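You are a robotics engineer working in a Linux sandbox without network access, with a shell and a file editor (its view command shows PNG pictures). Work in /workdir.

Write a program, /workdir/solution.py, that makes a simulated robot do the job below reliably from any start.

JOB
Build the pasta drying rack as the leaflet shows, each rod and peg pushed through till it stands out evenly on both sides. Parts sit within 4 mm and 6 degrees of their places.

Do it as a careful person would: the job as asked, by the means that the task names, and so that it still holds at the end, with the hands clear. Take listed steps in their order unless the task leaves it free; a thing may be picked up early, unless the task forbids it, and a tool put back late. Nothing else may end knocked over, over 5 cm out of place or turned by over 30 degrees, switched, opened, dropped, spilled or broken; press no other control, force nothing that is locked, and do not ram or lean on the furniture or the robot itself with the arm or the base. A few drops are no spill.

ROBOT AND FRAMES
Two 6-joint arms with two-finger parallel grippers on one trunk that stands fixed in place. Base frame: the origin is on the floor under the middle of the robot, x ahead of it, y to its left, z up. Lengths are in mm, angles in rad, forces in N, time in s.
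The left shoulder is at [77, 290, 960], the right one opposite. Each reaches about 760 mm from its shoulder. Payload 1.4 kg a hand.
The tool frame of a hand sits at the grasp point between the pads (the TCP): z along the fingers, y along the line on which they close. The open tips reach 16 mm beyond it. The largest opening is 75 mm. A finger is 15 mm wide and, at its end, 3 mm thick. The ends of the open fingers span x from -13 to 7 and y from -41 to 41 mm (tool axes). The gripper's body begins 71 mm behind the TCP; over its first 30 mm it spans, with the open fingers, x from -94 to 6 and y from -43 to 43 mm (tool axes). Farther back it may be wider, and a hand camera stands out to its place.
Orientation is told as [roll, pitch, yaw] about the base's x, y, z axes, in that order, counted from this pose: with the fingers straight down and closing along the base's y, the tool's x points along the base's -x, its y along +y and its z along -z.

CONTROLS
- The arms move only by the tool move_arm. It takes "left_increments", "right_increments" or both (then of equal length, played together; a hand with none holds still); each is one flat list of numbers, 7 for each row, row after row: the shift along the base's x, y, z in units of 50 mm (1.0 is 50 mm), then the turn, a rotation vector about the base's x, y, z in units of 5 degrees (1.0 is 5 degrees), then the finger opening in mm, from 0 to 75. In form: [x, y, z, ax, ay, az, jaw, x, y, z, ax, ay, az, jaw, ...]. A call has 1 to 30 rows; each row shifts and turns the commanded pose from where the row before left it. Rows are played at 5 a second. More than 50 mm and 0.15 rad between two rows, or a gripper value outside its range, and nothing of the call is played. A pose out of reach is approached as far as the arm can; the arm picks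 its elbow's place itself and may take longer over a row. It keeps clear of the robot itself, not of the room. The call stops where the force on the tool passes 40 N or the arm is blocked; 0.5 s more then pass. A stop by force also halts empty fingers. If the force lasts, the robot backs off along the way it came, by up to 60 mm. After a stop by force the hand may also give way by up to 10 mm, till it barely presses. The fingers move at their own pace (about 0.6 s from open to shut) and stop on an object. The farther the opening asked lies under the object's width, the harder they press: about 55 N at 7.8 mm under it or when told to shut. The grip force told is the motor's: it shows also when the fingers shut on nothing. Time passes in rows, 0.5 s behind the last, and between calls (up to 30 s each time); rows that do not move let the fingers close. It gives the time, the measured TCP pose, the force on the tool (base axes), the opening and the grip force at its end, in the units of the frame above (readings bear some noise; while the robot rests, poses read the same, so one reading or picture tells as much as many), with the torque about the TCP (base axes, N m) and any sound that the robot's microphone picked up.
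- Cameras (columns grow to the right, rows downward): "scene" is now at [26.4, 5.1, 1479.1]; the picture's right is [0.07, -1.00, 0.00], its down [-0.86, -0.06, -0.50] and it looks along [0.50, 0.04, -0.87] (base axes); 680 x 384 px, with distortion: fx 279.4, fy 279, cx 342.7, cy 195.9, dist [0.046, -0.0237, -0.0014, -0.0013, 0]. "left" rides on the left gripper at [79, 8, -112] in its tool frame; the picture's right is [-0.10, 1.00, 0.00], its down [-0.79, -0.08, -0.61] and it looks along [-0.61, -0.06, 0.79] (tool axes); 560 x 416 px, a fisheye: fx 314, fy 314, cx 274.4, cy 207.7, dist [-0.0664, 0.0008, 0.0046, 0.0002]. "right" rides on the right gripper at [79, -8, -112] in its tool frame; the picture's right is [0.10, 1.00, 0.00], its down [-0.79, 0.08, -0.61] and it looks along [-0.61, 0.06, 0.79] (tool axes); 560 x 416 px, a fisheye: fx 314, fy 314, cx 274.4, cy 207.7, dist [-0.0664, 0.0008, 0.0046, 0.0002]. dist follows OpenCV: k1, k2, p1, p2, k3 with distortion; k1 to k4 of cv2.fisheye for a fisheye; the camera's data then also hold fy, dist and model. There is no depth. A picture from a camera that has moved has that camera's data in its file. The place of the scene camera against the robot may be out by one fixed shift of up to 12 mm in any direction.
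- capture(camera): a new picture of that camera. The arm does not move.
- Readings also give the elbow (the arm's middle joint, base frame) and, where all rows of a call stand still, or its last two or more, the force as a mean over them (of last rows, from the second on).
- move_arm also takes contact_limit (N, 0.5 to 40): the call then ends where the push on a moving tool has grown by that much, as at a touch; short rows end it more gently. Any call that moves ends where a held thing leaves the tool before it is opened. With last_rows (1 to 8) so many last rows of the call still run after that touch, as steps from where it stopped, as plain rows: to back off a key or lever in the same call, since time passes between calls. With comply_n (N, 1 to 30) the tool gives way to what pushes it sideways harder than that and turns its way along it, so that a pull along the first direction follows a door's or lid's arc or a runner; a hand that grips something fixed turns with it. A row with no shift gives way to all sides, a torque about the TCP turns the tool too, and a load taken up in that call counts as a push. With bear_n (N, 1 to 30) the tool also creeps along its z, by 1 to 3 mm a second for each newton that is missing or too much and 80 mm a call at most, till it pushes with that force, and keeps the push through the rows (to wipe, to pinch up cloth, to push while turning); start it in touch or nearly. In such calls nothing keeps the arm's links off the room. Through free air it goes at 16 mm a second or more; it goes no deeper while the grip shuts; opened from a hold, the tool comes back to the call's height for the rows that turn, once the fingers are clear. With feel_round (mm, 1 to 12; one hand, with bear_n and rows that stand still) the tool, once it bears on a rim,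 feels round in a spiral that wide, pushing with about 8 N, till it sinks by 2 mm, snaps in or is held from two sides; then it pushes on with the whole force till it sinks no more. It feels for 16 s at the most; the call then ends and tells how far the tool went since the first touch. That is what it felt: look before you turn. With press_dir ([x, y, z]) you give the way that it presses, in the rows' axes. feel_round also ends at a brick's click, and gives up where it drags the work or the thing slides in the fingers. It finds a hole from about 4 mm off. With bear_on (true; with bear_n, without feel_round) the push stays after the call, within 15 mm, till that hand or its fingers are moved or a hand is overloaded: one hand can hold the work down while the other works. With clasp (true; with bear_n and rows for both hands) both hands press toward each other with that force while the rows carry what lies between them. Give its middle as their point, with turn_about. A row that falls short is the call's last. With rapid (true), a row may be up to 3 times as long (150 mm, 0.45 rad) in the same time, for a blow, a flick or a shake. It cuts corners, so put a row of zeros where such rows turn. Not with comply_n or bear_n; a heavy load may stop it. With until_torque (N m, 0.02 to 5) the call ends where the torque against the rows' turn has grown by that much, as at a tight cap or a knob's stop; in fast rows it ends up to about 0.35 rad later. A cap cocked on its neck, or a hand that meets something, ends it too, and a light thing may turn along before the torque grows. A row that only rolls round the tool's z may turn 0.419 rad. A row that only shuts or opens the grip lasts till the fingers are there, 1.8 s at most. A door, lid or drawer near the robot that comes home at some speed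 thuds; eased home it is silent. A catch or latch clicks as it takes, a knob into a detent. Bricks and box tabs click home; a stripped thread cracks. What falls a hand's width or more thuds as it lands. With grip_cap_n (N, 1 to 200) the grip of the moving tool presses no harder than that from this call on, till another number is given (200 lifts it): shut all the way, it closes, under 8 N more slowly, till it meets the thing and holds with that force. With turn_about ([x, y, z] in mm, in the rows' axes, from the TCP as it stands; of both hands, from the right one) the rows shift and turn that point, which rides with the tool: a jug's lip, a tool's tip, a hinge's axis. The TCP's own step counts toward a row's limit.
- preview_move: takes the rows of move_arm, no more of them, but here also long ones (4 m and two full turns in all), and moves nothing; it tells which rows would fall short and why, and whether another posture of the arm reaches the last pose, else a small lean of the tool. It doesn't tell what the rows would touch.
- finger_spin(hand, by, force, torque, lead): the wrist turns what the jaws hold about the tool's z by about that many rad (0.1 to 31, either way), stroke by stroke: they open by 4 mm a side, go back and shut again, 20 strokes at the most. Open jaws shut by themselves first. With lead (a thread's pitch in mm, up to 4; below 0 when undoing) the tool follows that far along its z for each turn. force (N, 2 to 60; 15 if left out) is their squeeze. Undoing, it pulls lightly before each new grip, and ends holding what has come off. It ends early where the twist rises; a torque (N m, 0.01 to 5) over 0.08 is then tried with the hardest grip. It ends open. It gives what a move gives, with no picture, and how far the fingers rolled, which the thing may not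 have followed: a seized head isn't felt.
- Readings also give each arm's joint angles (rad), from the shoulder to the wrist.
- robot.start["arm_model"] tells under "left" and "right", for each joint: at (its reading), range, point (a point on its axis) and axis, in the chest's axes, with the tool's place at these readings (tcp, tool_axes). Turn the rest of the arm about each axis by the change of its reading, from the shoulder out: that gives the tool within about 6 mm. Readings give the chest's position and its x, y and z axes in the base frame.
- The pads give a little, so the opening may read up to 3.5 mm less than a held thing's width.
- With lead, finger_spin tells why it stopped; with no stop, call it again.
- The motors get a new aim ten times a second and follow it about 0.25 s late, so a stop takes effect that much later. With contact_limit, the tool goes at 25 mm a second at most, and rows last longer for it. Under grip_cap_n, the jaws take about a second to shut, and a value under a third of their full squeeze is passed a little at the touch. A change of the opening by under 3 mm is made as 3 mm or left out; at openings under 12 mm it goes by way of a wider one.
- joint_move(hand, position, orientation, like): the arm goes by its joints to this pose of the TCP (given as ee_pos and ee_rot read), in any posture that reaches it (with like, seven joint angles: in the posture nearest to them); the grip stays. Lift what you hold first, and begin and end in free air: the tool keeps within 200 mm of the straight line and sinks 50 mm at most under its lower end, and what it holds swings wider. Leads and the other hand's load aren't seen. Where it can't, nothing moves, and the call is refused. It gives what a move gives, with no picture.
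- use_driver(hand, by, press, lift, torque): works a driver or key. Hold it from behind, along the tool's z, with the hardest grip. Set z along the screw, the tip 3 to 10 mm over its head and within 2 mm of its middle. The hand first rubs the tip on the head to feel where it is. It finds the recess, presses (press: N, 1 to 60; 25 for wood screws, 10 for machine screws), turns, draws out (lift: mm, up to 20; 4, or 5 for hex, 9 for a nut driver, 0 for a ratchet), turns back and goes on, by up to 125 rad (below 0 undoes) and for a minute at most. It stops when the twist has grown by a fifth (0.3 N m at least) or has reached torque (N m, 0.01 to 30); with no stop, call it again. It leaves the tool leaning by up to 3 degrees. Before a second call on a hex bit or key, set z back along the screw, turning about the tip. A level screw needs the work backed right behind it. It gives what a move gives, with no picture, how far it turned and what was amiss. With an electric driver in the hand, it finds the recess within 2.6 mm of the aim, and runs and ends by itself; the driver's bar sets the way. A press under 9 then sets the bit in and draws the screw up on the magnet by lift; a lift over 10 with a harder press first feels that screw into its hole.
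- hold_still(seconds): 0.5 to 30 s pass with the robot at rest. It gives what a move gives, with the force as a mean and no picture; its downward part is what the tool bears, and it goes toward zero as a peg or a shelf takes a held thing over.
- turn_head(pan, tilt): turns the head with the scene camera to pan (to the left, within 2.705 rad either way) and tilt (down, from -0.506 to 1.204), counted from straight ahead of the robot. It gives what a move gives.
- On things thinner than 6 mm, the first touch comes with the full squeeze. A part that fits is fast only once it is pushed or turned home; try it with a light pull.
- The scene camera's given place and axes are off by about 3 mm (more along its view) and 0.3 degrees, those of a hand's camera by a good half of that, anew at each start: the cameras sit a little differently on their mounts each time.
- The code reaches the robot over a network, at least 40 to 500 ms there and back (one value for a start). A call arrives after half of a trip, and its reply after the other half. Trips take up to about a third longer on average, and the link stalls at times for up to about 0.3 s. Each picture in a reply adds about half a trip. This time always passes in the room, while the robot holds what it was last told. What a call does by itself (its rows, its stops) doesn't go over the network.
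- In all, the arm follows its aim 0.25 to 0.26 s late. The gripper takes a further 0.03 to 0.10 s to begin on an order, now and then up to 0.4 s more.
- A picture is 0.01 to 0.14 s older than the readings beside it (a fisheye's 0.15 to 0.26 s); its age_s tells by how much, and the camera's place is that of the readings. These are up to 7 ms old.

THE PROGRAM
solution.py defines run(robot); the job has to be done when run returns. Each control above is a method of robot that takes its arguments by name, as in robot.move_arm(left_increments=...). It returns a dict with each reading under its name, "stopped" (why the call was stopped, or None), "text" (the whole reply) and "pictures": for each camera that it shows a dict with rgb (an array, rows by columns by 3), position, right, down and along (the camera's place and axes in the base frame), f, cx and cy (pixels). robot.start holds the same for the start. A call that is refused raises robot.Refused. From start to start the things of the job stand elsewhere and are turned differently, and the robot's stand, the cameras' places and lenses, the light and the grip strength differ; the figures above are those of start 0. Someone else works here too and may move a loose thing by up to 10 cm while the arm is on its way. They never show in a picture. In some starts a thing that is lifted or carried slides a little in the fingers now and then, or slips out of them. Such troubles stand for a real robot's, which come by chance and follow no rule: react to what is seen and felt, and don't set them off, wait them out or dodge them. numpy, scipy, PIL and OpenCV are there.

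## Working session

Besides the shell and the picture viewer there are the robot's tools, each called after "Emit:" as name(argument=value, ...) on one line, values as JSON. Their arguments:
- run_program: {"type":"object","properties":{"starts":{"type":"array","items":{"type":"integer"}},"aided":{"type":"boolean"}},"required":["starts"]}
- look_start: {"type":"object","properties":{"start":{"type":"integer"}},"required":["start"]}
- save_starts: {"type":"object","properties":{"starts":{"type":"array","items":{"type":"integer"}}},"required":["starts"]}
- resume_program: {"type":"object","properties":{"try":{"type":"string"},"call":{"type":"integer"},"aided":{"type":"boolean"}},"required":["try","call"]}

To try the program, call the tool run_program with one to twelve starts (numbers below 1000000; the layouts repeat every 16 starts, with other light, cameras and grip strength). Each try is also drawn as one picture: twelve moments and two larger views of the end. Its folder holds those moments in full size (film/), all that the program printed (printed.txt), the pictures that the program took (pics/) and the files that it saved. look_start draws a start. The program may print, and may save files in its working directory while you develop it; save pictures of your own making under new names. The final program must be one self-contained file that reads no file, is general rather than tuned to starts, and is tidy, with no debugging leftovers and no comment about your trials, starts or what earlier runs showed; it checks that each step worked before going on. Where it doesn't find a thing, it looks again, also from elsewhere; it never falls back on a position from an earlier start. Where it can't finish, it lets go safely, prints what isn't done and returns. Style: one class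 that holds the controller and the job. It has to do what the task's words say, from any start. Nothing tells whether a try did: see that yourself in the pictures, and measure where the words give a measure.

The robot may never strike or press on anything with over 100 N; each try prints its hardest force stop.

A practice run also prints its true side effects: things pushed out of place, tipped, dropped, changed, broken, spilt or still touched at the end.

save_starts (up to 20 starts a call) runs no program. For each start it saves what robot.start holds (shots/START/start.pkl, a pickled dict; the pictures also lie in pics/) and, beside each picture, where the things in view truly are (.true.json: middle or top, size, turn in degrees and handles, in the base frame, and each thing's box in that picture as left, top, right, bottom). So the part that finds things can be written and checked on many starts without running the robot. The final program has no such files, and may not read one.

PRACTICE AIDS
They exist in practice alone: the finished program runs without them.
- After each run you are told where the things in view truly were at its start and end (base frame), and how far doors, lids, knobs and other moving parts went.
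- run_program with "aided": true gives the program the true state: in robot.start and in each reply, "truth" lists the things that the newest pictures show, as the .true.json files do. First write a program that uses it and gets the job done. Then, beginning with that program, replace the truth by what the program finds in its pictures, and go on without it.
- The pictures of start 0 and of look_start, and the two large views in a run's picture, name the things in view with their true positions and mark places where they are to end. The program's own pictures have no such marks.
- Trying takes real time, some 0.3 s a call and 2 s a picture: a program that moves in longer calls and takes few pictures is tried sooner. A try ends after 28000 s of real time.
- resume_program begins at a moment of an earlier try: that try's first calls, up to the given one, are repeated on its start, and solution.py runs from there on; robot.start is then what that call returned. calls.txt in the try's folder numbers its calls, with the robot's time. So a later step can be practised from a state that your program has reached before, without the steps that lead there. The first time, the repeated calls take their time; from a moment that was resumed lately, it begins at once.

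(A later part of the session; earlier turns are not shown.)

```bash
cd /workdir; cat src/d_seeing.py src/e_motion.py
```

```text
    def see(self, camera, wanted=(), fresh=True, may_slide=True):
        """Takes a picture into the filter. Gives those of the wanted parts that are in view and not where they should be."""
        if fresh:
            self.picture = self.robot.capture(camera=camera)["pictures"][camera]
        eye, before = self.pose(camera + " camera")[:3, 3], self.cov.copy()
        names = [name for name in self.parts() if name in wanted or self.frames[name].kind not in ROUND
                 or np.linalg.norm(self.pose(name)[:3, 3] - eye) < 330]
        self.fits = self.fit_best(camera, names, wanted)
        for name in wanted:
            kind = self.frames[name].kind
            free = kind == "rod" or kind == "peg" and not self.holder(name)
            if may_slide and free and self.fits[name].ends < -3 and self.slide(camera, name):
                self.cov = before
                self.loosen(name, (0, 4, 0, 0, 0, 0))
                return self.see(camera, wanted, fresh=False, may_slide=False)
        self.note("see", camera, self.picture, self.fits)
        return [name for name in wanted if name in self.not_found(self.fits)]

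    def not_found(self, fits):
        return [name for name, fit in fits.items() if fit.length > 50 and fit.share < FOUND_SHARE[self.frames[name].kind]]

    def fit_best(self, camera, names, wanted):
        """Fits the last picture; while that fails, allows more and more that the wanted parts and the hands have moved.
        Parts that are still not found are left out of the fit."""
        start, before, best = self.snapshot(), self.cov.copy(), None
        for attempt in range(4):
            self.restore(start, before)
            for name in sorted(set(best.lost) & {"base", *wanted}) if best else ():
                self.allow_move(name, 3 if attempt == 3 else 1)
            for hand in HANDS if attempt >= 2 else ():
                self.loosen(hand, (2.5, 2.5, 2.5, 0.6, 0.6, 0.6), about=(0, 0, -100))
            prior = self.cov.copy()
            step, fits = self.fit_picture(camera, self.picture, names)
            score = sum(fit.share * fit.length for fit in fits.values()) / (1 + sum(fit.length for fit in fits.values()))
            if best is None or score > best.score + 0.02 * attempt:
                best = SimpleNamespace(score=score, fits=fits, lost=self.not_found(fits), prior=prior, step=step, cov=self.cov)
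            if best.score > 0.75 and not set(best.lost) & set(wanted):
                break
        found = [name for name in names if name not in best.lost]
        if not best.lost:
            self.apply(start, best.step)
            self.cov = best.cov
        else:
            self.restore(start, best.prior if found else before)
            best.fits.update(self.fit_picture(camera, self.picture, found, best.step)[1] if found else {})
        return best.fits

    def slide(self, camera, name):
        """Slides a rod or peg along itself, if its outline fits the last picture clearly better so. Gives whether it did."""
        entry, distances = self.frames[name], self.edge_distances(self.picture["rgb"].astype(np.float32))
        start, gains = entry.pose, []
        shifts = np.linspace(-0.5, 0.5, 61) * ROUND[entry.kind][1]
        for shift in shifts:
            entry.pose = start @ frame(shift * EY)
            edges = self.expected_edges(camera, self.picture, [name])
            found = edges.length * (1 - 2 * self.mismatch(distances, edges.pixels.reshape(1, -1), edges.normal, 3.5)[0])
            gains.append((found.sum(), found @ edges.end))
        (outline, ends), middle = np.transpose(gains), len(shifts) // 2
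        best = np.argmax(outline + 2 * ends)
        better = ends[best] > 3 and outline[best] > max(outline[middle] + 15, 0) and abs(shifts[best]) > 3
        self.note("slide", name, shifts[best], outline[[middle, best]], ends[[middle, best]], better)
        entry.pose = start @ frame(shifts[best] * better * EY)
        return better

    def expect(self, camera, name):
        if self.see(camera, [name]):
            raise Lost([name])

    def allow_move(self, name, size):
        """Allows that a part has moved a little, in the ways that are open to it."""
        entry = self.frames[name]
        if entry.parent in HANDS:
            self.allow_slip(entry.parent, size)
        elif entry.parent == "table":
            up = np.abs(entry.pose[2, :3]) if entry.kind not in ROUND else np.full(3, 0.5) * (1, 0, 1)
            self.loosen(name, 2 * size * np.r_[1.05 - up, 0.02 + up])
        else:
            self.allow_sway(size)
            sag = {"peg": 2.0, "rod": 0.7}.get(entry.kind, 0.4)
            hole = inverse(entry.pose)[1, 3] * EY * (entry.kind in ROUND)
            self.loosen(name, size * np.r_[0.3 + 2 * np.abs(SEATS[entry.kind].way), sag, 0.4, sag], about=hole)

    def restore(self, snapshot, cov):
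        self.apply(snapshot, np.zeros(len(cov)))
        self.cov = cov.copy()

    def view_doubt(self, hand, joints, pair, focus):
        """The covariance of one part's pose against another's, at a point, from a picture at these joint readings."""
        arm, spread = self.arms[hand], np.zeros((6, 6))
        arm.joints, actual = joints, arm.joints
        edges = self.expected_edges(hand, self.robot.start["pictures"][hand], pair)
        arm.joints = actual
        for index, name in enumerate(pair):
            own, lever = edges.owner == index, adjoint(inverse(self.pose(name)) @ frame(focus)) / TURN_LEVER
            slope = np.einsum("ni,nij->nj", edges.normal[own], edges.slope[own][..., self.frames[name].span]) @ lever
            slope = np.c_[slope, ~edges.crease[own] / 10]
            weight = np.minimum(edges.length[own] / 6, 1) * np.where(edges.crease[own], 0.5, 1.5)
            spread += np.linalg.inv(slope.T @ (weight[:, None] * slope) + np.eye(7) / 16)[:6, :6]
        return spread

    def rate_views(self, hand, pair, point, keep_off, distances):
        """Free joint readings from which a hand's camera adds to what is known of a point of one part against another,
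        the best first. A held part may swivel between the pads at any time, which its own hand's camera hardly sees."""
        arm, count, pose, cov = self.arms[hand], 5000, self.pose(pair[0]), self.cov.copy()
        focus = carry(pose, point)
        if self.holder(pair[0]):
            self.allow_slip(self.holder(pair[0]), 0.3)
        slope = TURN_LEVER[:, None] * adjoint(frame(axes=pose[:3, :3])) @ self.relation(*pair, point)[1]
        known, self.cov = np.linalg.inv(slope @ self.cov @ slope.T + np.eye(6) / 10), cov
        toward = np.arctan2(*(focus - arm_root(hand))[1::-1])
        angles = self.random.uniform((-1.5, 0, -1.8), (1.5, 1.8, 1.8), (count, 3)) + (toward, 0, 0)
        rays = np.c_[self.random.uniform((-0.5, -0.5), (0.5, -0.05), (count, 2)), np.ones(count)]
        spots = carry(self.frames[hand + " camera"].pose, unit(rays) * self.random.uniform(*distances, (count, 1)))
        poses = np.array([frame(focus, tool_axes(*angle)) @ frame(-spot) for angle, spot in zip(angles, spots)])
        joints, room = self.joints_for(hand, poses)
        body, obstacles, views = self.body(hand, 75), np.r_[self.obstacles(arm=OTHER[hand]), keep_off], []
        heights = (poses[:, 2, :3] @ body.points.T).min(1) + poses[:, 2, 3] - TABLE_Z
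        for candidate in joints[(room > 12) & (heights > 60)]:
            if len(views) < 60 and self.clearance(hand, candidate, body, obstacles) > 25:
                spread = self.view_doubt(hand, candidate, pair, focus)
                doubt = np.trace(np.linalg.inv(known + np.linalg.inv(spread))) + 0.03 * np.trace(spread[:3, :3])
                views.append((doubt * (1 + np.linalg.norm((candidate - arm.joints) * JOINT_LEVER) / 2000), candidate))
        return [candidate for _, candidate in sorted(views, key=lambda view: view[0])]

    def look(self, hand, pair, point=(0, 0, 0), keep_off=np.zeros((0, 4))):
        """A free hand looks at a point of one part against another from the best place that it can get to, near or far,
        or else from its parking place. Gives the parts not found."""
        views = (view for distances in ((170, 330), (330, 480))
                 for view in self.rate_views(hand, pair, point, keep_off, distances)[:12])
        legs = next(filter(None, (self.route(hand, view, 15.0, 0.2) for view in views)), None)
        self.travel(hand, self.pose_for(hand, legs[-1]) if legs else parking_pose(hand), legs)
        self.set_jaw(hand, 75)
        return self.see(hand, pair)

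    def sight(self, hand, pair, point, keep_off):
        """A free hand looks from place after place till a point of one part is known against another well enough."""
        enough, failures = 0.5 + 0.5 * EY * (self.frames[pair[0]].kind in ROUND), 0
        for _ in range(3):
            lost = self.look(hand, pair, point, keep_off)
            self.note("sight", pair, lost, self.doubt(*pair, point)[:3])
            failures += bool(lost)
            if not lost and (self.doubt(*pair, point)[:3] < enough).all():
                break
        if lost and failures > 1:
            raise Lost(lost)

    # ---------------------------------------------------------------- moving

    def joints_for(self, hand, pose):
        """The joint readings at which a hand truly has a pose, and the room left there (mm, below 0: none)."""
        joints, reach = arm_joints(hand, inverse(self.frames[hand + " root"].pose) @ pose @ inverse(self.frames[hand].pose))
        joints = joints - self.arms[hand].errors
        return joints, np.minimum(reach, 150 * np.minimum(joints - JOINT_LOW, JOINT_HIGH - joints).min(-1))

    def pose_for(self, hand, joints):
        return self.frames[hand + " root"].pose @ arm_pose(hand, joints + self.arms[hand].errors) @ self.frames[hand].pose

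    def play(self, hand, aims, **options):
        """Sends the arm through aims, given as the tool's poses in its readings. Gives why it stopped, or None."""
        arm, rows = self.arms[hand], []
        for aim in aims:
            step = np.r_[aim[:3, 3] - arm.command[:3, 3], turn_of(aim @ inverse(arm.command))]
            count = 1 + int(max(np.linalg.norm(step[:3]) / 48, np.linalg.norm(step[3:]) / 0.14))
            rows += [np.r_[step[:3] / 50 / count, step[3:] / (5 * DEG) / count, arm.jaw]] * count
            arm.command = aim
        for first in range(0, len(rows), 30):
            increments = {hand + "_increments": np.ravel(rows[first:first + 30]).tolist()}
            self.take_reading(self.robot.move_arm(**increments, **options))
            if self.reading["stopped"] or "out of reach" in self.reading["text"]:
                arm.command, arm.drag = self.read_tool(hand), np.zeros(6)
                return self.reading["stopped"] or SHORT
        return None

    def follow(self, hand, path, learn=0.0):
        """Moves through joint readings, aiming ahead by the joints' friction. In free air, a share (learn)
        of what the arm misses at the end is made up for in later moves."""
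        arm, aims = self.arms[hand], []
        for before, joints in zip([arm.joints, *path], path):
            arm.drag = np.clip(arm.drag + (joints - before) / 0.003, -1, 1)
            aims.append(arm_pose(hand, joints + FRICTION_LAG * arm.drag))
        stopped = self.play(hand, aims + aims[-1:] * 2)
        arm.command = blend(arm.command, arm_pose(hand, arm.joints + FRICTION_LAG * arm.drag), learn)
        return stopped

    def line(self, hand, pose, step=12.0, learn=0.0, wiggle=0.0):
        """Moves the hand straight to a pose, by a step (mm) in each row; with a wiggle (mm), in a screw round that line."""
        start = self.pose(hand)
        change, way = offset(inverse(start) @ pose), unit(pose[:3, 3] - start[:3, 3])
        count = 1 + int(max(np.linalg.norm(change[:3]), 300 * np.linalg.norm(change[3:])) / step)
        aside = wiggle * unit(np.cross(way, self.random.normal(size=3)))
        poses = [shifted(blend(start, pose, k / count), turn(k * way) @ aside) for k in range(1, count)]
        path, room = self.joints_for(hand, np.array(poses + [pose]))
        return self.follow(hand, path[:max(1, np.cumprod(room > -2).sum())], learn)

    def stroke(self, hand, pose, way, back=25.0, learn=1.0):
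        """Backs off and runs up to a pose along a way. Small moves stick, but the same stroke ends alike each time."""
        path = self.joints_for(hand, np.array([shifted(pose, -share * back * way) for share in (1, 0.65, 0.3, 0)]))[0]
        run = path[-1] - path[0]
        start = path[0] - np.where(run < 0, -1, 1) * np.maximum(RUN_UP - np.abs(run), 0)
        return self.follow(hand, [(self.arms[hand].joints + start) / 2, start, start, start, *path[1:]], learn)

    def set_jaw(self, hand, jaw, squeeze=200):
        arm, order = self.arms[hand], (float(np.clip(jaw, 0, 75)), squeeze)
        if order != (arm.jaw, arm.squeeze):
            arm.jaw, arm.squeeze = order
            self.play(hand, [arm.command] * 4, grip_cap_n=squeeze)

    def body(self, hand, gap, load=None):
        """A hand's solids, all but the fingers with some to spare, and points on them, in its own axes.
        A load is the kind and pose of a held part."""
        solids = self.hand_solids(hand, np.eye(4), gap)
        solids[2:] = [planes - (0, 0, 0, 7) for planes in solids[2:]]
        points = [finger_skin(side) + EY * side * gap / 2 for side in (-1, 1)]
        points += [PALM.skin[::7], carry(self.frames[hand + " camera"].pose, CAMERA_BOX.skin[::3])]
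        if load:
            solids += [moved_solid(load[1], planes) for planes in SHAPES[load[0]].solids]
            points.append(carry(load[1], SHAPES[load[0]].skin[::3]))
        points = np.vstack(points)
        size = max(len(planes) for planes in solids)
        return SimpleNamespace(planes=np.vstack([np.resize(planes, (size, 4)) for planes in solids]), count=len(solids),
                               points=points, low=points.min(0)[:, None] - 7, high=points.max(0)[:, None] + 7)

    def load(self, hand):
        name = self.arms[hand].holds
        return name and (self.frames[name].kind, inverse(self.pose(hand)) @ self.pose(name))

    def arm_points(self, hand, joints, body, berth=0.0):
        """An arm as an obstacle: points, each with a radius."""
        points, links = carry(self.pose_for(hand, joints), body.points), link_centres(hand, joints)
        return np.r_[np.c_[points, np.full(len(points), berth)], np.c_[links, np.full(len(links), LINK_RADIUS + berth)]]

    def obstacles(self, ignore=(), arm=None, berth=15.0):
        """Points on the things on the table, and on an arm if one is named."""
        things = [(self.frames[name].kind, self.pose(name)) for name in self.parts() if name not in ignore]
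        points = np.vstack([PLATFORM] + [carry(pose, SHAPES[kind].skin) for kind, pose in things + list(self.rests.items())])
        points = points[points[:, 2] > self.frames["table"].pose[2, 3] + 2]
        points = np.r_[np.c_[points, np.zeros(len(points))], np.c_[self.leaflet, np.full(len(self.leaflet), 8)]]
        if arm:
            points = np.r_[points, self.arm_points(arm, self.arms[arm].joints, self.body(arm, self.arms[arm].gap), berth)]
        return np.asfortranarray(points)

    @staticmethod
    def body_clearance(body, tool, obstacles, most):
        into, radius = inverse(tool), obstacles[:, 3]
        local = into[:3, :3] @ obstacles[:, :3].T + into[:3, 3:]
        near = np.maximum(body.low - local, local - body.high).max(0) - radius < most
        if not near.any():
            return most
        depth = (body.planes[:, :3] @ local[:, near] + body.planes[:, 3:]).reshape(body.count, -1, near.sum())
        return min(most, (depth.max(1).min(0) - radius[near]).min())

    def clearance(self, hand, joints, body, obstacles, most=40.0):
        """How far an arm with its hand stays from the obstacles and the table, which the fingers may graze."""
        tool, links = self.pose_for(hand, joints), link_centres(hand, joints)
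        least = min(most, (body.points @ tool[2, :3]).min() + tool[2, 3] - self.frames["table"].pose[2, 3] + 3)
        least = self.body_clearance(body, tool, np.column_stack([links[:6], np.full(6, LINK_RADIUS)]), least)
        least = self.body_clearance(body, tool, obstacles, least)
        low, high = links[1:].min(0)[:, None], links[1:].max(0)[:, None]
        near = obstacles[np.maximum(low - obstacles.T[:3], obstacles.T[:3] - high).max(0) - obstacles[:, 3] < LINK_RADIUS + least]
        return (cdist(links[1:], near[:, :3]) - near[:, 3] - LINK_RADIUS).min(initial=least)

    def route(self, hand, goal, berth, effort):
        """A free way to joint readings, as the corners of straight legs. The corners of the last ways serve again."""
        arm = self.arms[hand]
        body, obstacles = self.body(hand, arm.gap, self.load(hand)), self.obstacles([arm.holds], OTHER[hand], berth)
        nodes = [arm.joints, goal]
        ends = [(joints, self.clearance(hand, joints, body, obstacles)) for joints in nodes]

        def free(start, end, margin):
            length, share = max(np.abs(end - start) @ JOINT_LEVER, 1), 0.0
            while share < 1:
                joints = start + share * (end - start)
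                need = min([margin] + [room - 2 + 0.06 * np.abs(joints - near) @ JOINT_LEVER for near, room in ends])
                room = self.clearance(hand, joints, body, obstacles, 60)
                if room < need:
                    return False
                share += max(1.5 * room, 15) / length
            return True

        for pose in [self.pose_for(hand, joints) for joints in nodes]:
            back = -pose[:3, 2]
            vias = [shifted(pose, up * EZ + out * back) for up, out in product((0, 55, 130, 220), (0, 20, 55, 120))][1:]
            vias += [via @ nudge(self.random.normal(0, (15, 15, 15, 0.12, 0.12, 0.12))) for via in vias]
            nodes += [joints for joints, room in zip(*self.joints_for(hand, np.array(vias))) if room > 5]
        nodes += arm.trail
        for share in self.random.uniform(0, 1, 90):
            joints = arm.joints + share * (goal - arm.joints) + self.random.normal((0, -0.35, 0, -0.1, 0, 0), 0.3)
            if self.joints_for(hand, self.pose_for(hand, joints))[1] > 10 and joints[2] > 0.6:
                nodes.append(joints)
        for margin, tries in ((30, 100), (15, 400), (7, 600)):
            lengths, checked = cdist(nodes * JOINT_LEVER, nodes * JOINT_LEVER) + 60, set()
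            for _ in range(int(effort * tries)):
                before, way = dijkstra(lengths, indices=0, return_predecessors=True)[1], [1]
                while way[0] > 0:
                    way.insert(0, before[way[0]])
                if way[0] < 0:
                    break
                for leg in [(k, k) for k in way] + list(zip(way, way[1:])):
                    if leg not in checked and not free(nodes[leg[0]], nodes[leg[1]], margin):
                        lengths[leg if leg[0] != leg[1] else leg[0]] = np.inf
                        break
                    checked.add(leg)
                else:
                    arm.trail = ([nodes[k] for k in way] + arm.trail)[:14]
                    return [nodes[k] for k in way]
        return None

    def travel(self, hand, pose, legs=None, make_room=True):
        """Takes a hand to a pose by a free way, with a wider berth for the other arm if the robot holds it back.
        If there is none, the other hand makes room, unless it holds something."""
        arm, goal, other = self.arms[hand], self.joints_for(hand, pose)[0], OTHER[hand]
        may_move = make_room and not self.arms[other].holds
        for attempt in range(6):
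            if np.abs(goal - arm.joints).max() < (0.08 if attempt else 0.02):
                return
            legs = legs or self.route(hand, goal, 15.0 + 12 * attempt, 0.5 if may_move else 2)
            if may_move and (legs is None or attempt > 1):
                self.travel(other, parking_pose(other), make_room=False)
                return self.travel(hand, pose, make_room=False)
            if legs is None:
                raise Trouble(f"no free way for the {hand} hand")
            path = []
            for start, end in zip(legs, legs[1:]):
                count = 2 + int(np.linalg.norm((end - start) * JOINT_LEVER) / 28)
                path += [start + (end - start) * (1 - np.cos(np.pi * (k + 1) / count)) / 2 for k in range(count)]
            if self.follow(hand, path, 0.6) not in (None, SHORT):
                raise Trouble(f"the {hand} arm was stopped on its way")
            legs = None
        raise Trouble(f"the {hand} arm did not get to its goal")

    def park(self, *hands):
        for hand in hands:
            if np.abs(self.pose(hand) - parking_pose(hand)).max() > 40:
                self.travel(hand, parking_pose(hand))
```

```bash
cd /workdir; cat src/f_holding.py src/h_job.py
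```

```text
    # ---------------------------------------------------------------- taking and handing over

    def grip_options(self, kind, by_end):
        """The grips that keep the gripper's body off the part. The more troubles a step had, the more chance rates them."""
        options, skin = grips(kind, by_end), np.c_[SHAPES[kind].skin, np.zeros(len(SHAPES[kind].skin))]
        bodies = {width: self.body("left", width + PLAY[kind]) for width in {grip.width for grip in options}}
        for grip in options:
            grip.rating += self.random.normal(0, self.next_slot().troubles)
        return [grip for grip in options if self.body_clearance(bodies[grip.width], grip.pose, skin, 6) > 4.5]

    def rate_grips(self, hand, name, options, courses, margin):
        """The holds, the best first, with which a hand can take a part along its course for one of its symmetries,
        and get in and out at the end. A wrist on the other arm's side rates low."""
        kind, holds, obstacles = self.frames[name].kind, [], self.obstacles([name])
        obstacles = obstacles[cdist(obstacles[:, :3], courses[0, -1:, :3, 3])[:, 0] < 420]
        obstacles = np.r_[obstacles, [(*arm_root(OTHER[hand]) + up * EZ, SHOULDER_ROOM) for up in range(0, 270, 50)]]
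        bodies, twins = {width: self.body(hand, width + PLAY[kind]) for width in {grip.width for grip in options}}, symmetries(kind)
        for grip in options:
            poses, best = courses @ grip.pose, Hold(-np.inf, hand, grip, None)
            joints, room = self.joints_for(hand, np.concatenate([poses, poses[:, -1:] @ frame(-45 * EZ)], 1))
            room = np.where(np.abs(np.diff(joints, axis=1)).max((1, 2)) < 1, room.min(1), 0)
            for way in np.argsort(-room)[:(room > 5 + min(margin, 3)).sum()]:
                across = (courses[way, -1, 1, 3] - carry(poses[way, -1], -170 * EZ)[1]) * np.sign(arm_root(hand)[1])
                rating, least = grip.rating - 150 / room[way] - max(across, 0) / 25, 12.0
                for step in np.roll(joints[way, ::-1], -1, 0):
                    if least < margin or rating + least <= best.rating + 0.5:
                        break
                    least = self.clearance(hand, step, bodies[grip.width], obstacles, least)
                if least >= margin and rating + least > best.rating + 0.5:
                    best = Hold(rating + least, hand, grip, twins[way])
            holds += [best] if best.twin is not None else []
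        return sorted(holds, key=lambda hold: -hold.rating)

    def find_meeting(self, name, giver, given, taken, spare):
        """A pose of a part in the air at which both hands' grips can be had, and the symmetry for the taker's."""
        kind, taker, count = self.frames[name].kind, OTHER[giver], 1500
        giving, taking = self.body(giver, given.width + PLAY[kind]), self.body(taker, taken.width + 2 * PLAY[kind])
        meetings, apart = [], spare + (9 if kind == "peg" else 20)
        for symmetry in symmetries(kind)[::3 if kind in ROUND else 1]:
            grip = symmetry @ taken.pose
            points = np.c_[carry(given.pose, giving.points), np.zeros(len(giving.points))]
            if min(self.body_clearance(taking, grip @ frame(-back * EZ), points, 40) for back in (0, 40)) < apart:
                continue
            poses = np.tile(np.eye(4), (count, 1, 1))
            poses[:, :3, :3] = Rotation.random(count, self.random).as_matrix()
            poses[:, :3, 3] = self.random.uniform((330, -130, 900), (520, 130, 1060), (count, 3))
            reached = [self.joints_for(hand, poses @ tool @ frame(-back * EZ))
                       for hand, tool in ((giver, given.pose), (taker, grip)) for back in (0, 55)]
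            room = np.min([room for _, room in reached], 0)
            meetings += [(room[k], poses[k], symmetry, reached[0][0][k], reached[2][0][k]) for k in np.nonzero(room > 20)[0]]
        if not meetings:
            return None
        loaded, obstacles = self.body(giver, given.width, (kind, inverse(given.pose))), self.obstacles([name])
        for _, pose, symmetry, first, second in sorted(meetings, key=lambda meeting: meeting[1][2, 3] / 6 - meeting[0])[:40]:
            crowd = np.r_[obstacles, self.arm_points(giver, first, giving)]
            if self.clearance(giver, first, loaded, obstacles) > 35 and self.clearance(taker, second, taking, obstacles) > 35 \
                    and self.clearance(taker, second, taking, crowd) > apart - 2:
                return pose, symmetry
        return None

    def find_hand_over(self, name, giver, given, holds, spare=0.0):
        """The first of the other hand's holds that it can get from the giver, and the pose of the part for that."""
        for hold in holds[:50]:
            meeting = self.find_meeting(name, giver, given, hold.grip, spare)
            if meeting:
                return hold._replace(twin=meeting[1]), meeting[0]
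        return None

    def holder(self, name):
        return next((hand for hand in HANDS if self.arms[hand].holds == name), None)

    def present_grip(self, hand):
        return SimpleNamespace(pose=inverse(self.load(hand)[1]), width=self.arms[hand].width, rating=0)

    def holds_on(self, name, by_end, then):
        """The holds, the best first, that a free hand can take on a part so that it can go to a pose (then)."""
        kind = self.frames[name].kind
        options, courses = self.grip_options(kind, by_end), np.stack([then @ symmetries(kind), self.pose(name) @ symmetries(kind)], 1)
        for margin in (2.5, 0.0):
            holds = [hold for hand in HANDS for hold in self.rate_grips(hand, name, options, courses, margin)]
            if holds:
                return sorted(holds, key=lambda hold: -hold.rating)
        raise Lost([name], "cannot be taken")

    def take(self, name, hold):
        self.attach(name, self.frames[name].parent, hold.twin)
        self.park(OTHER[hold.hand])
        self.grasp(hold.hand, name, hold.grip)
        return hold.hand

    def grip_pose(self, name, grip):
        """The tool's pose for a grip. At a rod or peg that hangs askew in its hole the pads stand square to the hole,
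        so that they swing it into line as they close."""
        entry, tool = self.frames[name], self.pose(name) @ grip.pose
        if entry.kind not in ROUND or entry.parent in ("table", *HANDS):
            return tool
        axis = self.pose(entry.parent)[:3, 1]
        pivot = carry(self.pose(name), np.clip(inverse(entry.pose)[1, 3], -ROUND[entry.kind][1], ROUND[entry.kind][1]) * EY)
        return frame(pivot, turn(np.cross(axis, tool[:3, 1]) * (axis @ tool[:3, 1]))) @ shifted(tool, -pivot)

    def grasp(self, hand, name, grip):
        """Closes a hand on a part, after a look at it with the fingers as wide open as there is room for."""
        arm, entry, start = self.arms[hand], self.frames[name], self.grip_pose(name, grip) @ frame(-50 * EZ)
        narrow = min(grip.width + PLAY[entry.kind] * (1 if entry.parent == "table" else 2), 75)
        joints, obstacles = self.joints_for(hand, start)[0], self.obstacles()
        wide = max([narrow] + [gap for gap in (45, 60, 75) if self.clearance(hand, joints, self.body(hand, gap), obstacles) > 8])
        self.set_jaw(hand, min(wide, arm.jaw))
        self.travel(hand, start)
        self.set_jaw(hand, wide)
        self.allow_move(name, 0.7)
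        self.expect(hand, name)
        self.set_jaw(hand, narrow)
        for back, learn in ((25, 1), (0, 0.7), (0, 0.5), (0, 0.5), (0, 0.5)):
            goal = self.grip_pose(name, grip) @ frame(-back * EZ)
            if self.stroke(hand, goal, goal[:3, 2], 22 if back else 32, learn):
                raise Trouble(f"the fingers ran into something at the {name}")
            if back:
                self.expect(hand, name)
            miss = offset(inverse(goal) @ self.pose(hand))
            self.note("grasp", name, back, miss[:3])
            if not back and np.abs(miss[:3]).max() > 12:
                raise Lost([name], "cannot be reached")
            if not back and (np.abs(miss[:3]) < (3, 2, 2)).all():
                break
        self.set_jaw(hand, 0)
        self.note("closed", name, arm.gap)
        if not grip.width - 4.5 < arm.gap < grip.width + 2:
            raise Lost([name], "cannot be felt")
        arm.holds, arm.width = name, grip.width
        self.seat_in_hand(hand)

    def seat_in_hand(self, hand):
        """Tells the filter that a part lies flat between the pads, and that it may have slid along them."""
        name = self.arms[hand].holds
        kind, pose = self.load(hand)
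        across = pose[:3, np.abs(pose[1, :3]).argmax()]
        axes = turn(np.cross(across * np.sign(across[1]), EY)) @ pose[:3, :3]
        self.add_frame(name, hand, frame(swivelled(pose, axes)[:3, 3] * (1, 0, 1), axes), np.zeros(6), kind)
        self.allow_slip(hand, 1.0)

    def allow_slip(self, hand, size):
        name = self.arms[hand].holds
        kind, pose = self.load(hand)
        across = np.abs(pose[1, :3]) > 0.7
        spread = size * np.r_[np.where(across, 0.3, 2.0), np.where(across, 2.0, 0.3)]
        if self.arms[hand].squeeze == LIGHT_GRIP:
            spread[3:] = 4 * size
        spread[4] *= kind not in ROUND
        self.loosen(name, spread, about=carry(inverse(pose), PINCH))

    def check_hold(self, hand):
        arm = self.arms[hand]
        if arm.gap < arm.width - 5:
            raise Trouble(f"the {arm.holds} slipped out of the fingers")

    def release(self, hand, parent):
        """Opens a hand and draws it back. Gives what it held, which now rides on another frame."""
        arm = self.arms[hand]
        name, arm.holds = arm.holds, None
        if self.frames[name].parent == hand:
            self.attach(name, parent)
        self.withdraw(hand, arm.width + PLAY[self.frames[name].kind])
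        return name

    def withdraw(self, hand, jaw):
        """Opens a hand and draws it back as far as there is room, then opens it wider if that takes the fingers clear."""
        self.set_jaw(hand, jaw)
        obstacles = self.obstacles()

        def room(back, gap, enough):
            joints = self.joints_for(hand, self.pose(hand) @ frame(-back * EZ))[0]
            return self.clearance(hand, joints, self.body(hand, gap), obstacles, enough)

        self.line(hand, self.pose(hand) @ frame(-max((45, 30, 15), key=lambda back: room(back, jaw, 2)) * EZ), 10, 0.6)
        self.set_jaw(hand, max((jaw, (jaw + 75) / 2, 75), key=lambda gap: room(0, gap, 17) // 2))

    def lay_down(self, hand):
        """Puts what a hand holds on a bare place of the table, where it has to be found anew."""
        arm, (kind, load) = self.arms[hand], self.load(hand)
        self.park(*HANDS)
        picture = self.robot.capture(camera="scene")["pictures"]["scene"]
        places, colours = top_view(picture, self.pose("scene camera"), TABLE_Z, 5.0, *WORK_AREA)
        bare, twins = places[binary_erosion(warmth(colours) < -0.05, iterations=4)], symmetries(kind)
        body, obstacles = self.body(hand, arm.width + PLAY[kind]), self.obstacles([arm.holds], OTHER[hand])
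        for place, need in zip(self.random.choice(bare, 30000), np.linspace(45, 5, 30000)):
            axes, middle, _ = LIES[kind][-1 if kind in ROUND else self.random.integers(2)]
            pose = frame(place + (middle + 1) * EZ, turn(self.random.uniform(0, 2 * np.pi) * EZ) @ axes) @ self.random.choice(twins)
            tools = np.array([shifted(pose, 60 * EZ), pose]) @ inverse(load)
            joints, room = self.joints_for(hand, tools)
            if room.min() > need and self.clearance(hand, joints[1], body, obstacles) > 2 \
                    and cdist(carry(pose, SHAPES[kind].skin[::5])[:, :2], bare[:, :2]).min(1).max() < 5:
                self.travel(hand, tools[0])
                self.line(hand, tools[1], 6)
                return self.forget(self.release(hand, "table"))
        raise Trouble(f"there is no room to lay the {arm.holds} down")

    def hand_over(self, name, hold, pose):
        giver = self.holder(name)
        self.travel(giver, self.tool_for(giver, pose))
        self.check_hold(giver)
        self.attach(name, giver, hold.twin)
        self.grasp(hold.hand, name, hold.grip)
        self.release(giver, hold.hand)
        self.check_hold(hold.hand)
        self.park(giver)

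    # ---------------------------------------------------------------- the job

    def choose(self, slot):
        """Gives a slot a loose part of its kind: the nearest one, after a trouble the next."""
        if slot.part and self.frames[slot.part].parent != "table":
            return
        if "base" in self.missing() or not self.loose(slot.kind):
            self.survey()
        loose = self.loose(slot.kind)
        if "base" in self.missing() or not loose:
            raise Trouble("cannot find: " + ", ".join(self.missing()))
        slot.part = loose[slot.troubles % len(loose)]

    def loose(self, kind):
        names = [name for name in self.parts() if (self.frames[name].kind, self.frames[name].parent) == (kind, "table")]
        return sorted(names, key=lambda name: self.pose(name)[0, 3])

    def settle(self, slot):
        """Tells the filter how an upright or the beam sits once it is home. The uprights then sway with the beam."""
        if slot.kind == "upright":
            foot = inverse(self.pose("base")) @ self.aim(slot, 0) @ frame(FOOT_Z * EZ)
            self.assume(slot.part, "base", foot, (0.3, 0.3, 0.2, 1, 1, 1), FOOT_Z * EZ)
        elif slot.kind == "beam":
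            seat = frame(BEAM_Z * EZ) @ nearest_twin("beam", self.frames["beam"].pose)
            self.assume("beam", "base", seat, (2, 3, 0.3, 1, 0.15, 1.5))
            for other in self.slots[:2]:
                self.attach(other.part, "beam")

    def free_hands(self, slot):
        """Gets the hands out of whatever they were doing: a part that is well in its hole stays there."""
        for hand, arm in self.arms.items():
            fitting = arm.holds and arm.holds == slot.part and "base" in self.parts()
            depth = self.depth(slot) if fitting and self.near_hole(slot) else -99
            if depth >= FIRM_DEPTH and self.in_hole(slot):
                self.let_go(hand, slot)
            elif arm.holds and arm.gap < arm.width - 5:
                self.forget(arm.holds)
                arm.holds = None
            elif depth > -15:
                self.set_jaw(hand, 0)
                self.line(hand, shifted(self.pose(hand), -30 * self.pose(slot.part)[:3, :3] @ SEATS[slot.kind].way), 6)
            elif not arm.holds and self.clearance(hand, arm.joints, self.body(hand, arm.gap), self.obstacles()) < 15:
                self.withdraw(hand, max(arm.jaw, arm.gap + 14))

    def near_hole(self, slot):
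        self.in_hole(slot)
        return self.misses(slot)[0].max() < 20

    def find_again(self, name):
        """Looks from several places for a part that is held or fitted. Gives whether it is still about there."""
        hands = [hand for hand in HANDS if not self.arms[hand].holds]
        for size, hand in zip((2, 4, 6, 8), hands * 4):
            self.allow_move(name, size)
            lost = self.look(hand, [name, "base"])
            if name not in lost and self.fits[name].length > 50:
                return True
            if "base" in lost and size == 4 and not self.holder(name):
                self.forget("base")
                self.survey()
        return False

    def recover(self, slot, trouble):
        """After a trouble, finds out where the parts have got to."""
        self.free_hands(slot)
        for name in trouble.names if isinstance(trouble, Lost) else ():
            entry = self.frames[name]
            if entry.kind and entry.parent == "table":
                for other in self.loose(entry.kind):
                    self.forget(other)
            elif entry.kind and "base" in self.parts() and not self.find_again(name):
                if self.holder(name):
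                    self.lay_down(self.holder(name))
                self.forget(name)
        for hand, arm in self.arms.items():
            if arm.holds and (slot.troubles % 3 == 0 or slot is not self.next_slot()):
                self.lay_down(hand)
        if self.missing():
            self.survey()
        self.park(*[hand for hand, arm in self.arms.items() if not arm.holds])

    def next_slot(self):
        return next((slot for slot in self.slots if not slot.done), None)

    def work_off(self, slack):
        """Fills the open slots in their order."""
        slot = trouble = None
        while self.next_slot():
            try:
                if trouble:
                    self.recover(slot, trouble)
                slot, trouble = self.next_slot(), None
                self.choose(slot)
                self.fill(slot, slack[slot.kind])
                self.settle(slot)
                slot.done = True
                self.note("done", slot.part)
            except (Trouble, self.robot.Refused) as error:
                print(f"Trouble: {error}.")
                slot.troubles, trouble = slot.troubles + 1, error
                if slot.troubles > MOST_TROUBLES:
                    raise

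    def leave(self):
        """Lets go safely and takes the hands clear."""
        if self.next_slot():
            self.free_hands(self.next_slot())
        for hand, arm in self.arms.items():
            if arm.holds:
                self.lay_down(hand)
        self.park(*HANDS)

    def build(self):
        """Builds the rack, then checks every peg and rod once more."""
        try:
            self.take_reading(self.robot.turn_head(pan=0.0, tilt=1.0))
            picture = self.robot.capture(camera="scene")["pictures"]["scene"]
            self.add_frame("scene camera", None, camera_pose(picture), (7, 7, 8, 0.35, 0.35, 0.35))
            self.work_off(FIRST_SLACK)
            for slot in self.slots:
                slot.done = slot.kind not in ROUND
            self.work_off(LAST_SLACK)
        except (Trouble, self.robot.Refused):
            print("Giving up.")
        try:
            self.leave()
        except (Trouble, self.robot.Refused) as error:
            print(f"Not done: the hands are not clear, as {error}.")
        undone = [f"the {slot.kind} at {slot.x:.0f} mm along the base" for slot in self.slots if not slot.done]
        print("Not done, or not confirmed: " + ", ".join(undone) + "." if undone else "The rack is built.")

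    def note(self, *what):
        pass


def run(robot):
    RackBuilder(robot).build()
```

```bash
cd /workdir; cat src/g_fitting.py
```

```text
    # ---------------------------------------------------------------- fitting

    def tool_for(self, hand, pose):
        """The hand's pose that gives what it holds a pose."""
        return pose @ inverse(self.load(hand)[1])

    def hosts(self, slot):
        """What a slot's part goes into or onto: a part for each of its tips."""
        if slot.kind in ("upright", "rod"):
            return ["base" if slot.kind == "upright" else "beam"]
        uprights = [other.part for other in self.slots[:2] if other.x * slot.x >= 0]
        return uprights if slot.twin[1, 1] > 0 else uprights[::-1]

    def site(self, slot):
        """A slot's pose, from where its hosts are."""
        base, host = self.pose("base"), self.pose(self.hosts(slot)[0])
        if slot.kind == "beam":
            far, near = (carry(self.pose(other.part), TOP_Z * EZ) for other in self.slots[:2])
            along, across = unit(far - near), unit(np.cross(base[:3, 2], far - near))
            return frame((far + near) / 2, np.c_[along, across, np.cross(along, across)]) @ frame((BEAM_Z - UPRIGHT_Z - TOP_Z) * EZ)
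        at = {"upright": (slot.x, 0, UPRIGHT_Z), "peg": (0, 0, PEG_HOLE_Z), "rod": (slot.x, 0, 0)}[slot.kind]
        return host @ nearest_twin("base", inverse(host) @ base) @ frame(at)

    def aim(self, slot, short):
        """The pose of a slot's part when it is short of home by so much."""
        return self.site(slot) @ slot.twin @ frame(-short * SEATS[slot.kind].way)

    def misses(self, slot):
        """For each tip of a slot's part, how far it is beside its hole's axis and how far short of home."""
        seat, pose = SEATS[slot.kind], inverse(self.aim(slot, 0)) @ self.pose(slot.part)
        miss = carry(pose, seat.tips) - seat.tips
        self.note("tip", slot.part, *(miss + seat.deep * seat.way), turn_of(pose) / DEG,
                  *[self.doubt(slot.part, host, tip)[:3] for host, tip in zip(self.hosts(slot), seat.tips)])
        return np.linalg.norm(np.cross(miss, seat.way), axis=1), -miss @ seat.way

    def depth(self, slot):
        return SEATS[slot.kind].deep - self.misses(slot)[1].max()

    def in_hole(self, slot):
        """Whether a slot's part has gone in, at least by its tips."""
        slot.twin = nearest_twin(slot.kind, inverse(self.site(slot)) @ self.pose(slot.part))
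        aside, short = self.misses(slot)
        return aside.max() < 4 + SHAPES[slot.kind].radius / 15 * (slot.kind == "rod") and np.abs(short).max() < SEATS[slot.kind].deep - 4

    def thread(self, slot):
        """Tells the filter that a part that has gone in runs through its holes, or its holes round the tenons."""
        seat = SEATS[slot.kind]
        for host, tip in zip(self.hosts(slot), seat.tips):
            if slot.kind in ROUND:
                tip = min(-(inverse(self.aim(slot, 0)) @ self.pose(slot.part))[1, 3], tip[1] - 4) * EY
            hole = carry(inverse(self.pose(host)), self.site(slot)[:3, 3]) * (slot.kind != "beam")
            pose = self.relation(slot.part, host, tip)[0]
            on_axis = frame(np.where(seat.way, pose[:3, 3], hole), pose[:3, :3])
            self.assume(slot.part, host, on_axis, [None if share else 0.4 for share in seat.way] + [None] * 3, tip)

    def allow_sway(self, size):
        """Allows that a touch has shifted the base and has rocked what stands on it."""
        self.loosen("base", size * np.array([0.8, 0.8, 0.1, 0.15, 0.05, 0.2]))
        for name in self.parts():
            kind, parent = self.frames[name].kind, self.frames[name].parent
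            if (kind, parent) == ("upright", "base"):
                self.loosen(name, size * np.array([0.1, 0.1, 0.2, 0.5, 0.4, 0.4]), about=FOOT_Z * EZ)
            elif (kind, parent) == ("beam", "base"):
                self.loosen(name, size * np.array([1, 0.1, 0.1, 0.7, 0.05, 0.5]), about=(FOOT_Z + UPRIGHT_Z - BEAM_Z) * EZ)
            elif (kind, parent) == ("upright", "beam"):
                self.loosen(name, size * np.array([0.05, 0.05, 0.02, 0.25, 0.25, 0.1]), about=(BEAM_Z - UPRIGHT_Z) * EZ)

    def watch(self, hand, slot, size=1.0, inside=False):
        """Both hands' cameras follow up a move of a held part that may have touched the rack. Gives its misses."""
        self.check_hold(hand)
        self.allow_slip(hand, size / 4)
        self.allow_sway(size)
        if inside:
            self.thread(slot)
        lost = [self.see(camera, [slot.part, *self.hosts(slot)]) for camera in (OTHER[hand], hand)]
        if set(lost[0]) & set(lost[1]):
            raise Lost(lost[0])
        if lost[0] and self.see(OTHER[hand], lost[0]):
            self.take_up_watch(hand, slot)
        return self.misses(slot)

    def take_up_watch(self, hand, slot):
        """The free hand finds a place, out of the other's way, from which it sees the held part and its hosts."""
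        seat, body = SEATS[slot.kind], self.body(hand, self.arms[hand].gap, self.load(hand))
        tools = np.array([self.tool_for(hand, self.aim(slot, short)) for short in (seat.deep + 10, seat.deep / 2, -10)])
        keep_off = np.vstack([self.arm_points(hand, joints, body, 15) for joints in self.joints_for(hand, tools)[0]])
        for host, tip in zip(self.hosts(slot), seat.tips):
            self.sight(OTHER[hand], [slot.part, host], tip, keep_off)

    def courses(self, slot, stop=0.0):
        """For each symmetry of a slot's part, poses on its way in till it is short of home by a stop."""
        seat = SEATS[slot.kind]
        steps = [frame(-short * seat.way) for short in (seat.deep + 30, seat.deep / 2 + 15, stop)]
        return self.site(slot) @ symmetries(slot.kind)[:, None] @ steps

    def stop(self, slot):
        """How far short of home a slot's part has to be let go for a new grip, as the fingers would meet the rack:
        a peg that is held at its middle, a rod that has slid between the pads."""
        hand = self.holder(slot.part)
        place = carry(self.present_grip(hand).pose, 12 * EZ)[1] if hand else -np.inf
        if slot.kind == "peg":
            return 0.0 if hand and place < -20 else PEG_REGRIP
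        return place + 50 if slot.kind == "rod" and place > -41 else 0.0

    def fitting_holds(self, hand, slot):
        return self.rate_grips(hand, slot.part, self.grip_options(slot.kind, True), self.courses(slot), MARGIN[slot.kind])

    def pick(self, slot):
        """Lifts a slot's part with a hold that takes it to its place, or else that leaves room for the other hand to."""
        name, pose, courses = slot.part, self.pose(slot.part), self.courses(slot, self.stop(slot))
        self.rests = {}
        if slot.kind in ROUND and 17 < self.frames[name].pose[2, 3] < 25:
            level = turn(EZ * np.arctan2(-pose[0, 1], pose[1, 1]))
            self.rests[slot.kind + " rest"] = frame((*pose[:2, 3], self.pose("table")[2, 3] + 3), level)
        holds = self.holds_on(name, False, shifted(pose, 50 * EZ))
        plans = [(fitting.rating, hold) for hold in holds
                 for fitting in self.rate_grips(hold.hand, name, [hold.grip], courses, MARGIN[slot.kind])]
        if all(rating < 0 for rating, _ in plans):
            takers = {hand: self.fitting_holds(OTHER[hand], slot) for hand in HANDS}
            for hold in holds[:40]:
                found = self.find_hand_over(name, hold.hand, hold.grip, takers[hold.hand], 3.0)
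                plans.append((found[0].rating - 15 if found else -50, hold))
        hand = self.take(name, max(plans, key=lambda plan: plan[0] + plan[1].rating)[1])
        self.line(hand, shifted(self.pose(hand), 60 * EZ), 10, 0.8)
        self.check_hold(hand)

    def bring(self, slot):
        """Gets a slot's part into a hand that can take it to its place. Gives that hand."""
        name = slot.part
        if not self.holder(name):
            self.pick(slot)
        for attempt in range(4):
            giver = self.holder(name)
            given, taker = self.present_grip(giver), OTHER[giver]
            for hold in self.rate_grips(giver, name, [given], self.courses(slot, self.stop(slot)), MARGIN[slot.kind] - 5):
                slot.twin = hold.twin
                return giver
            anyhow = [Hold(0, taker, grip, None) for grip in self.random.permutation(self.grip_options(slot.kind, True))]
            found = self.find_hand_over(name, giver, given, self.fitting_holds(taker, slot))
            found = found or self.find_hand_over(name, giver, given, anyhow)
            if not found or attempt == 3:
                break
            self.hand_over(name, *found)
        raise Trouble(f"no hand can take the {name} to its place")

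    def present(self, slot):
        """Brings a slot's part before its hole. Gives the hand that holds it."""
        seat, hand = SEATS[slot.kind], self.bring(slot)
        self.travel(hand, self.tool_for(hand, self.aim(slot, seat.deep + 28)))
        self.check_hold(hand)
        self.allow_slip(hand, 1.0)
        if self.see(hand, [slot.part]):
            self.allow_slip(hand, 5.0)
        self.take_up_watch(hand, slot)
        return hand

    def enter(self, hand, slot):
        """Sets the tips of a held part into their holes: strokes to the rim till one ends in line, then a push.
        A push that fails rocks the rack, so the next stroke aims where the rack stood before."""
        seat, pushes, rocked = SEATS[slot.kind], 0, False
        aim = self.aim(slot, seat.deep + 4)
        for attempt in range(18):
            if self.stroke(hand, self.tool_for(hand, aim), aim[:3, :3] @ seat.way, learn=0.5 if attempt else 1):
                raise Trouble(f"the {slot.part} ran into something")
            aside, short = self.watch(hand, slot, 1.0 if rocked else 0.15)
            if rocked and pushes % 3 == 0:
                self.take_up_watch(hand, slot)
                aside, short = self.misses(slot)
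            if short.max() < seat.deep - 6 and aside.max() < 3:
                return
            aim = self.aim(slot, seat.deep - 1.5)
            rocked = aside.max() < 1.1 + 0.05 * attempt and short.min() < seat.deep + 1.2 + 0.3 * attempt
            if rocked:
                wiggle, pushes = WIGGLE * (pushes > 0), pushes + 1
                self.line(hand, self.tool_for(hand, self.aim(slot, seat.deep - 12 - 2 * wiggle)), 4 - 2 * wiggle, wiggle=wiggle)
                depth = seat.deep - self.watch(hand, slot)[1]
                if depth.min() > 4:
                    return
                host, tip = self.hosts(slot)[depth.argmin()], seat.tips[depth.argmin()]
                on_rim = self.relation(slot.part, host, tip + (0.3 - depth.min()) * seat.way)[0]
                self.assume(slot.part, host, on_rim, [0.4 if share else None for share in seat.way] + [None] * 3, tip)
        raise Trouble(f"the {slot.part} does not go into its hole")

    def drive(self, hand, slot):
        """Pushes a held part on along its hole, till it is as far as the grip allows or sticks for the third time.
        Rods and pegs bind unless the grip is light and the pads stay in line with the hole."""
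        seat, round_part, axes = SEATS[slot.kind], slot.kind in ROUND, self.load(hand)[1][:3, :3]
        short, ahead, stuck, slack = self.misses(slot)[1].mean(), 0.0, 0, 1.4

        def tool(depth):
            load = self.load(hand)[1]
            return self.aim(slot, depth) @ inverse(swivelled(load, axes) if round_part else load)

        for _ in range(12):
            goal = self.stop(slot) if round_part else -4.0
            near = 4.0 if goal else slack
            if abs(short - goal) < near or 0 < short < goal or stuck == 3:
                return
            if round_part:
                self.set_jaw(hand, 0, LIGHT_GRIP)
            if np.linalg.norm(turn_of(inverse(tool(short)) @ self.pose(hand))) > 2 * DEG:
                self.line(hand, tool(short), 3)
            target = short + (goal - short) / np.ceil(abs(short - goal) / seat.step)
            self.line(hand, tool(target - ahead), 2 if stuck else 5, wiggle=WIGGLE if stuck else 0)
            before, short = short, self.watch(hand, slot, inside=True)[1].mean()
            self.note("drive", target, ahead, short)
            if short - target + ahead > (9 if before - short < 0.4 * (before - target) else 14) and short > goal + near:
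                self.line(hand, tool(min(short + 6, seat.deep - 8)), 5)
                short, ahead, stuck = self.watch(hand, slot, inside=True)[1].mean(), 0.0, stuck + 1
            elif (short - goal) * (before - goal) < 0:
                ahead, slack = -0.6 * ahead, 2.1
            else:
                ahead = np.clip(ahead + 0.7 * (short - target), -6, 8)

    def inspect(self, slot):
        """Looks how far a part that no hand holds has gone in: from where the hands are, then from other places."""
        seat, name, hosts, ends, seen = SEATS[slot.kind], slot.part, self.hosts(slot), 0.0, False
        hands = sorted(HANDS, key=lambda hand: np.linalg.norm(self.pose(hand)[:3, 3] - self.pose(name)[:3, 3]))
        self.allow_move(name, 1.5)
        self.thread(slot)
        for attempt, hand in enumerate(hands[::-1] + hands * 2):
            lost = self.look(hand, [name, hosts[0]]) if attempt > 1 else self.see(hand, [name, *hosts])
            self.note("inspect", name, lost, np.round(self.fits[name], 2))
            seen |= name not in lost and self.fits[name].length > 50
            ends += self.fits[name].ends
            if lost or ends < 0:
                self.allow_move(name, 2)
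                ends = 0.0
            sure = max(self.doubt(name, host, tip)[:3] @ np.abs(seat.way) for host, tip in zip(hosts, seat.tips)) < 0.7
            if attempt and not lost and sure and (slot.kind not in ROUND or ends > 8):
                return
        raise Trouble(f"cannot see how far the {name} has gone in") if seen else Lost([name])

    def fill(self, slot, slack):
        """Fits a slot's part, from whatever state it is in, till it is seen to be home within some slack (mm)."""
        for attempt in range(6):
            hand = self.holder(slot.part)
            if not hand and self.in_hole(slot):
                self.inspect(slot)
                if self.in_hole(slot) and np.abs(self.misses(slot)[1]).max() < min(slack + 0.4 * attempt, 3.3):
                    return
            if not self.in_hole(slot):
                hand = self.present(slot)
                self.enter(hand, slot)
            else:
                hand = hand or self.take(slot.part, self.holds_on(slot.part, True, self.aim(slot, 0))[0])
                self.in_hole(slot)
                self.thread(slot)
                self.see(hand, [slot.part])
                self.take_up_watch(hand, slot)
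            self.drive(hand, slot)
            if self.depth(slot) < FIRM_DEPTH:
                raise Trouble(f"the {slot.part} sticks at the rim")
            self.let_go(hand, slot)
        raise Trouble(f"the {slot.part} does not get home")

    def let_go(self, hand, slot):
        """Leaves a part in its hole. A peg that is in by its tip alone sags."""
        short, entry = self.misses(slot)[1].max(), self.frames[slot.part]
        self.release(hand, self.hosts(slot)[0] if slot.kind in ROUND else "base")
        if slot.kind == "peg" and short > 28:
            rim, up = (short - 11) * EY, self.pose(slot.part)[2, :3]
            entry.pose = entry.pose @ frame(rim, turn(np.cross(EY, up) * PEG_SAG)) @ frame(-rim)
```

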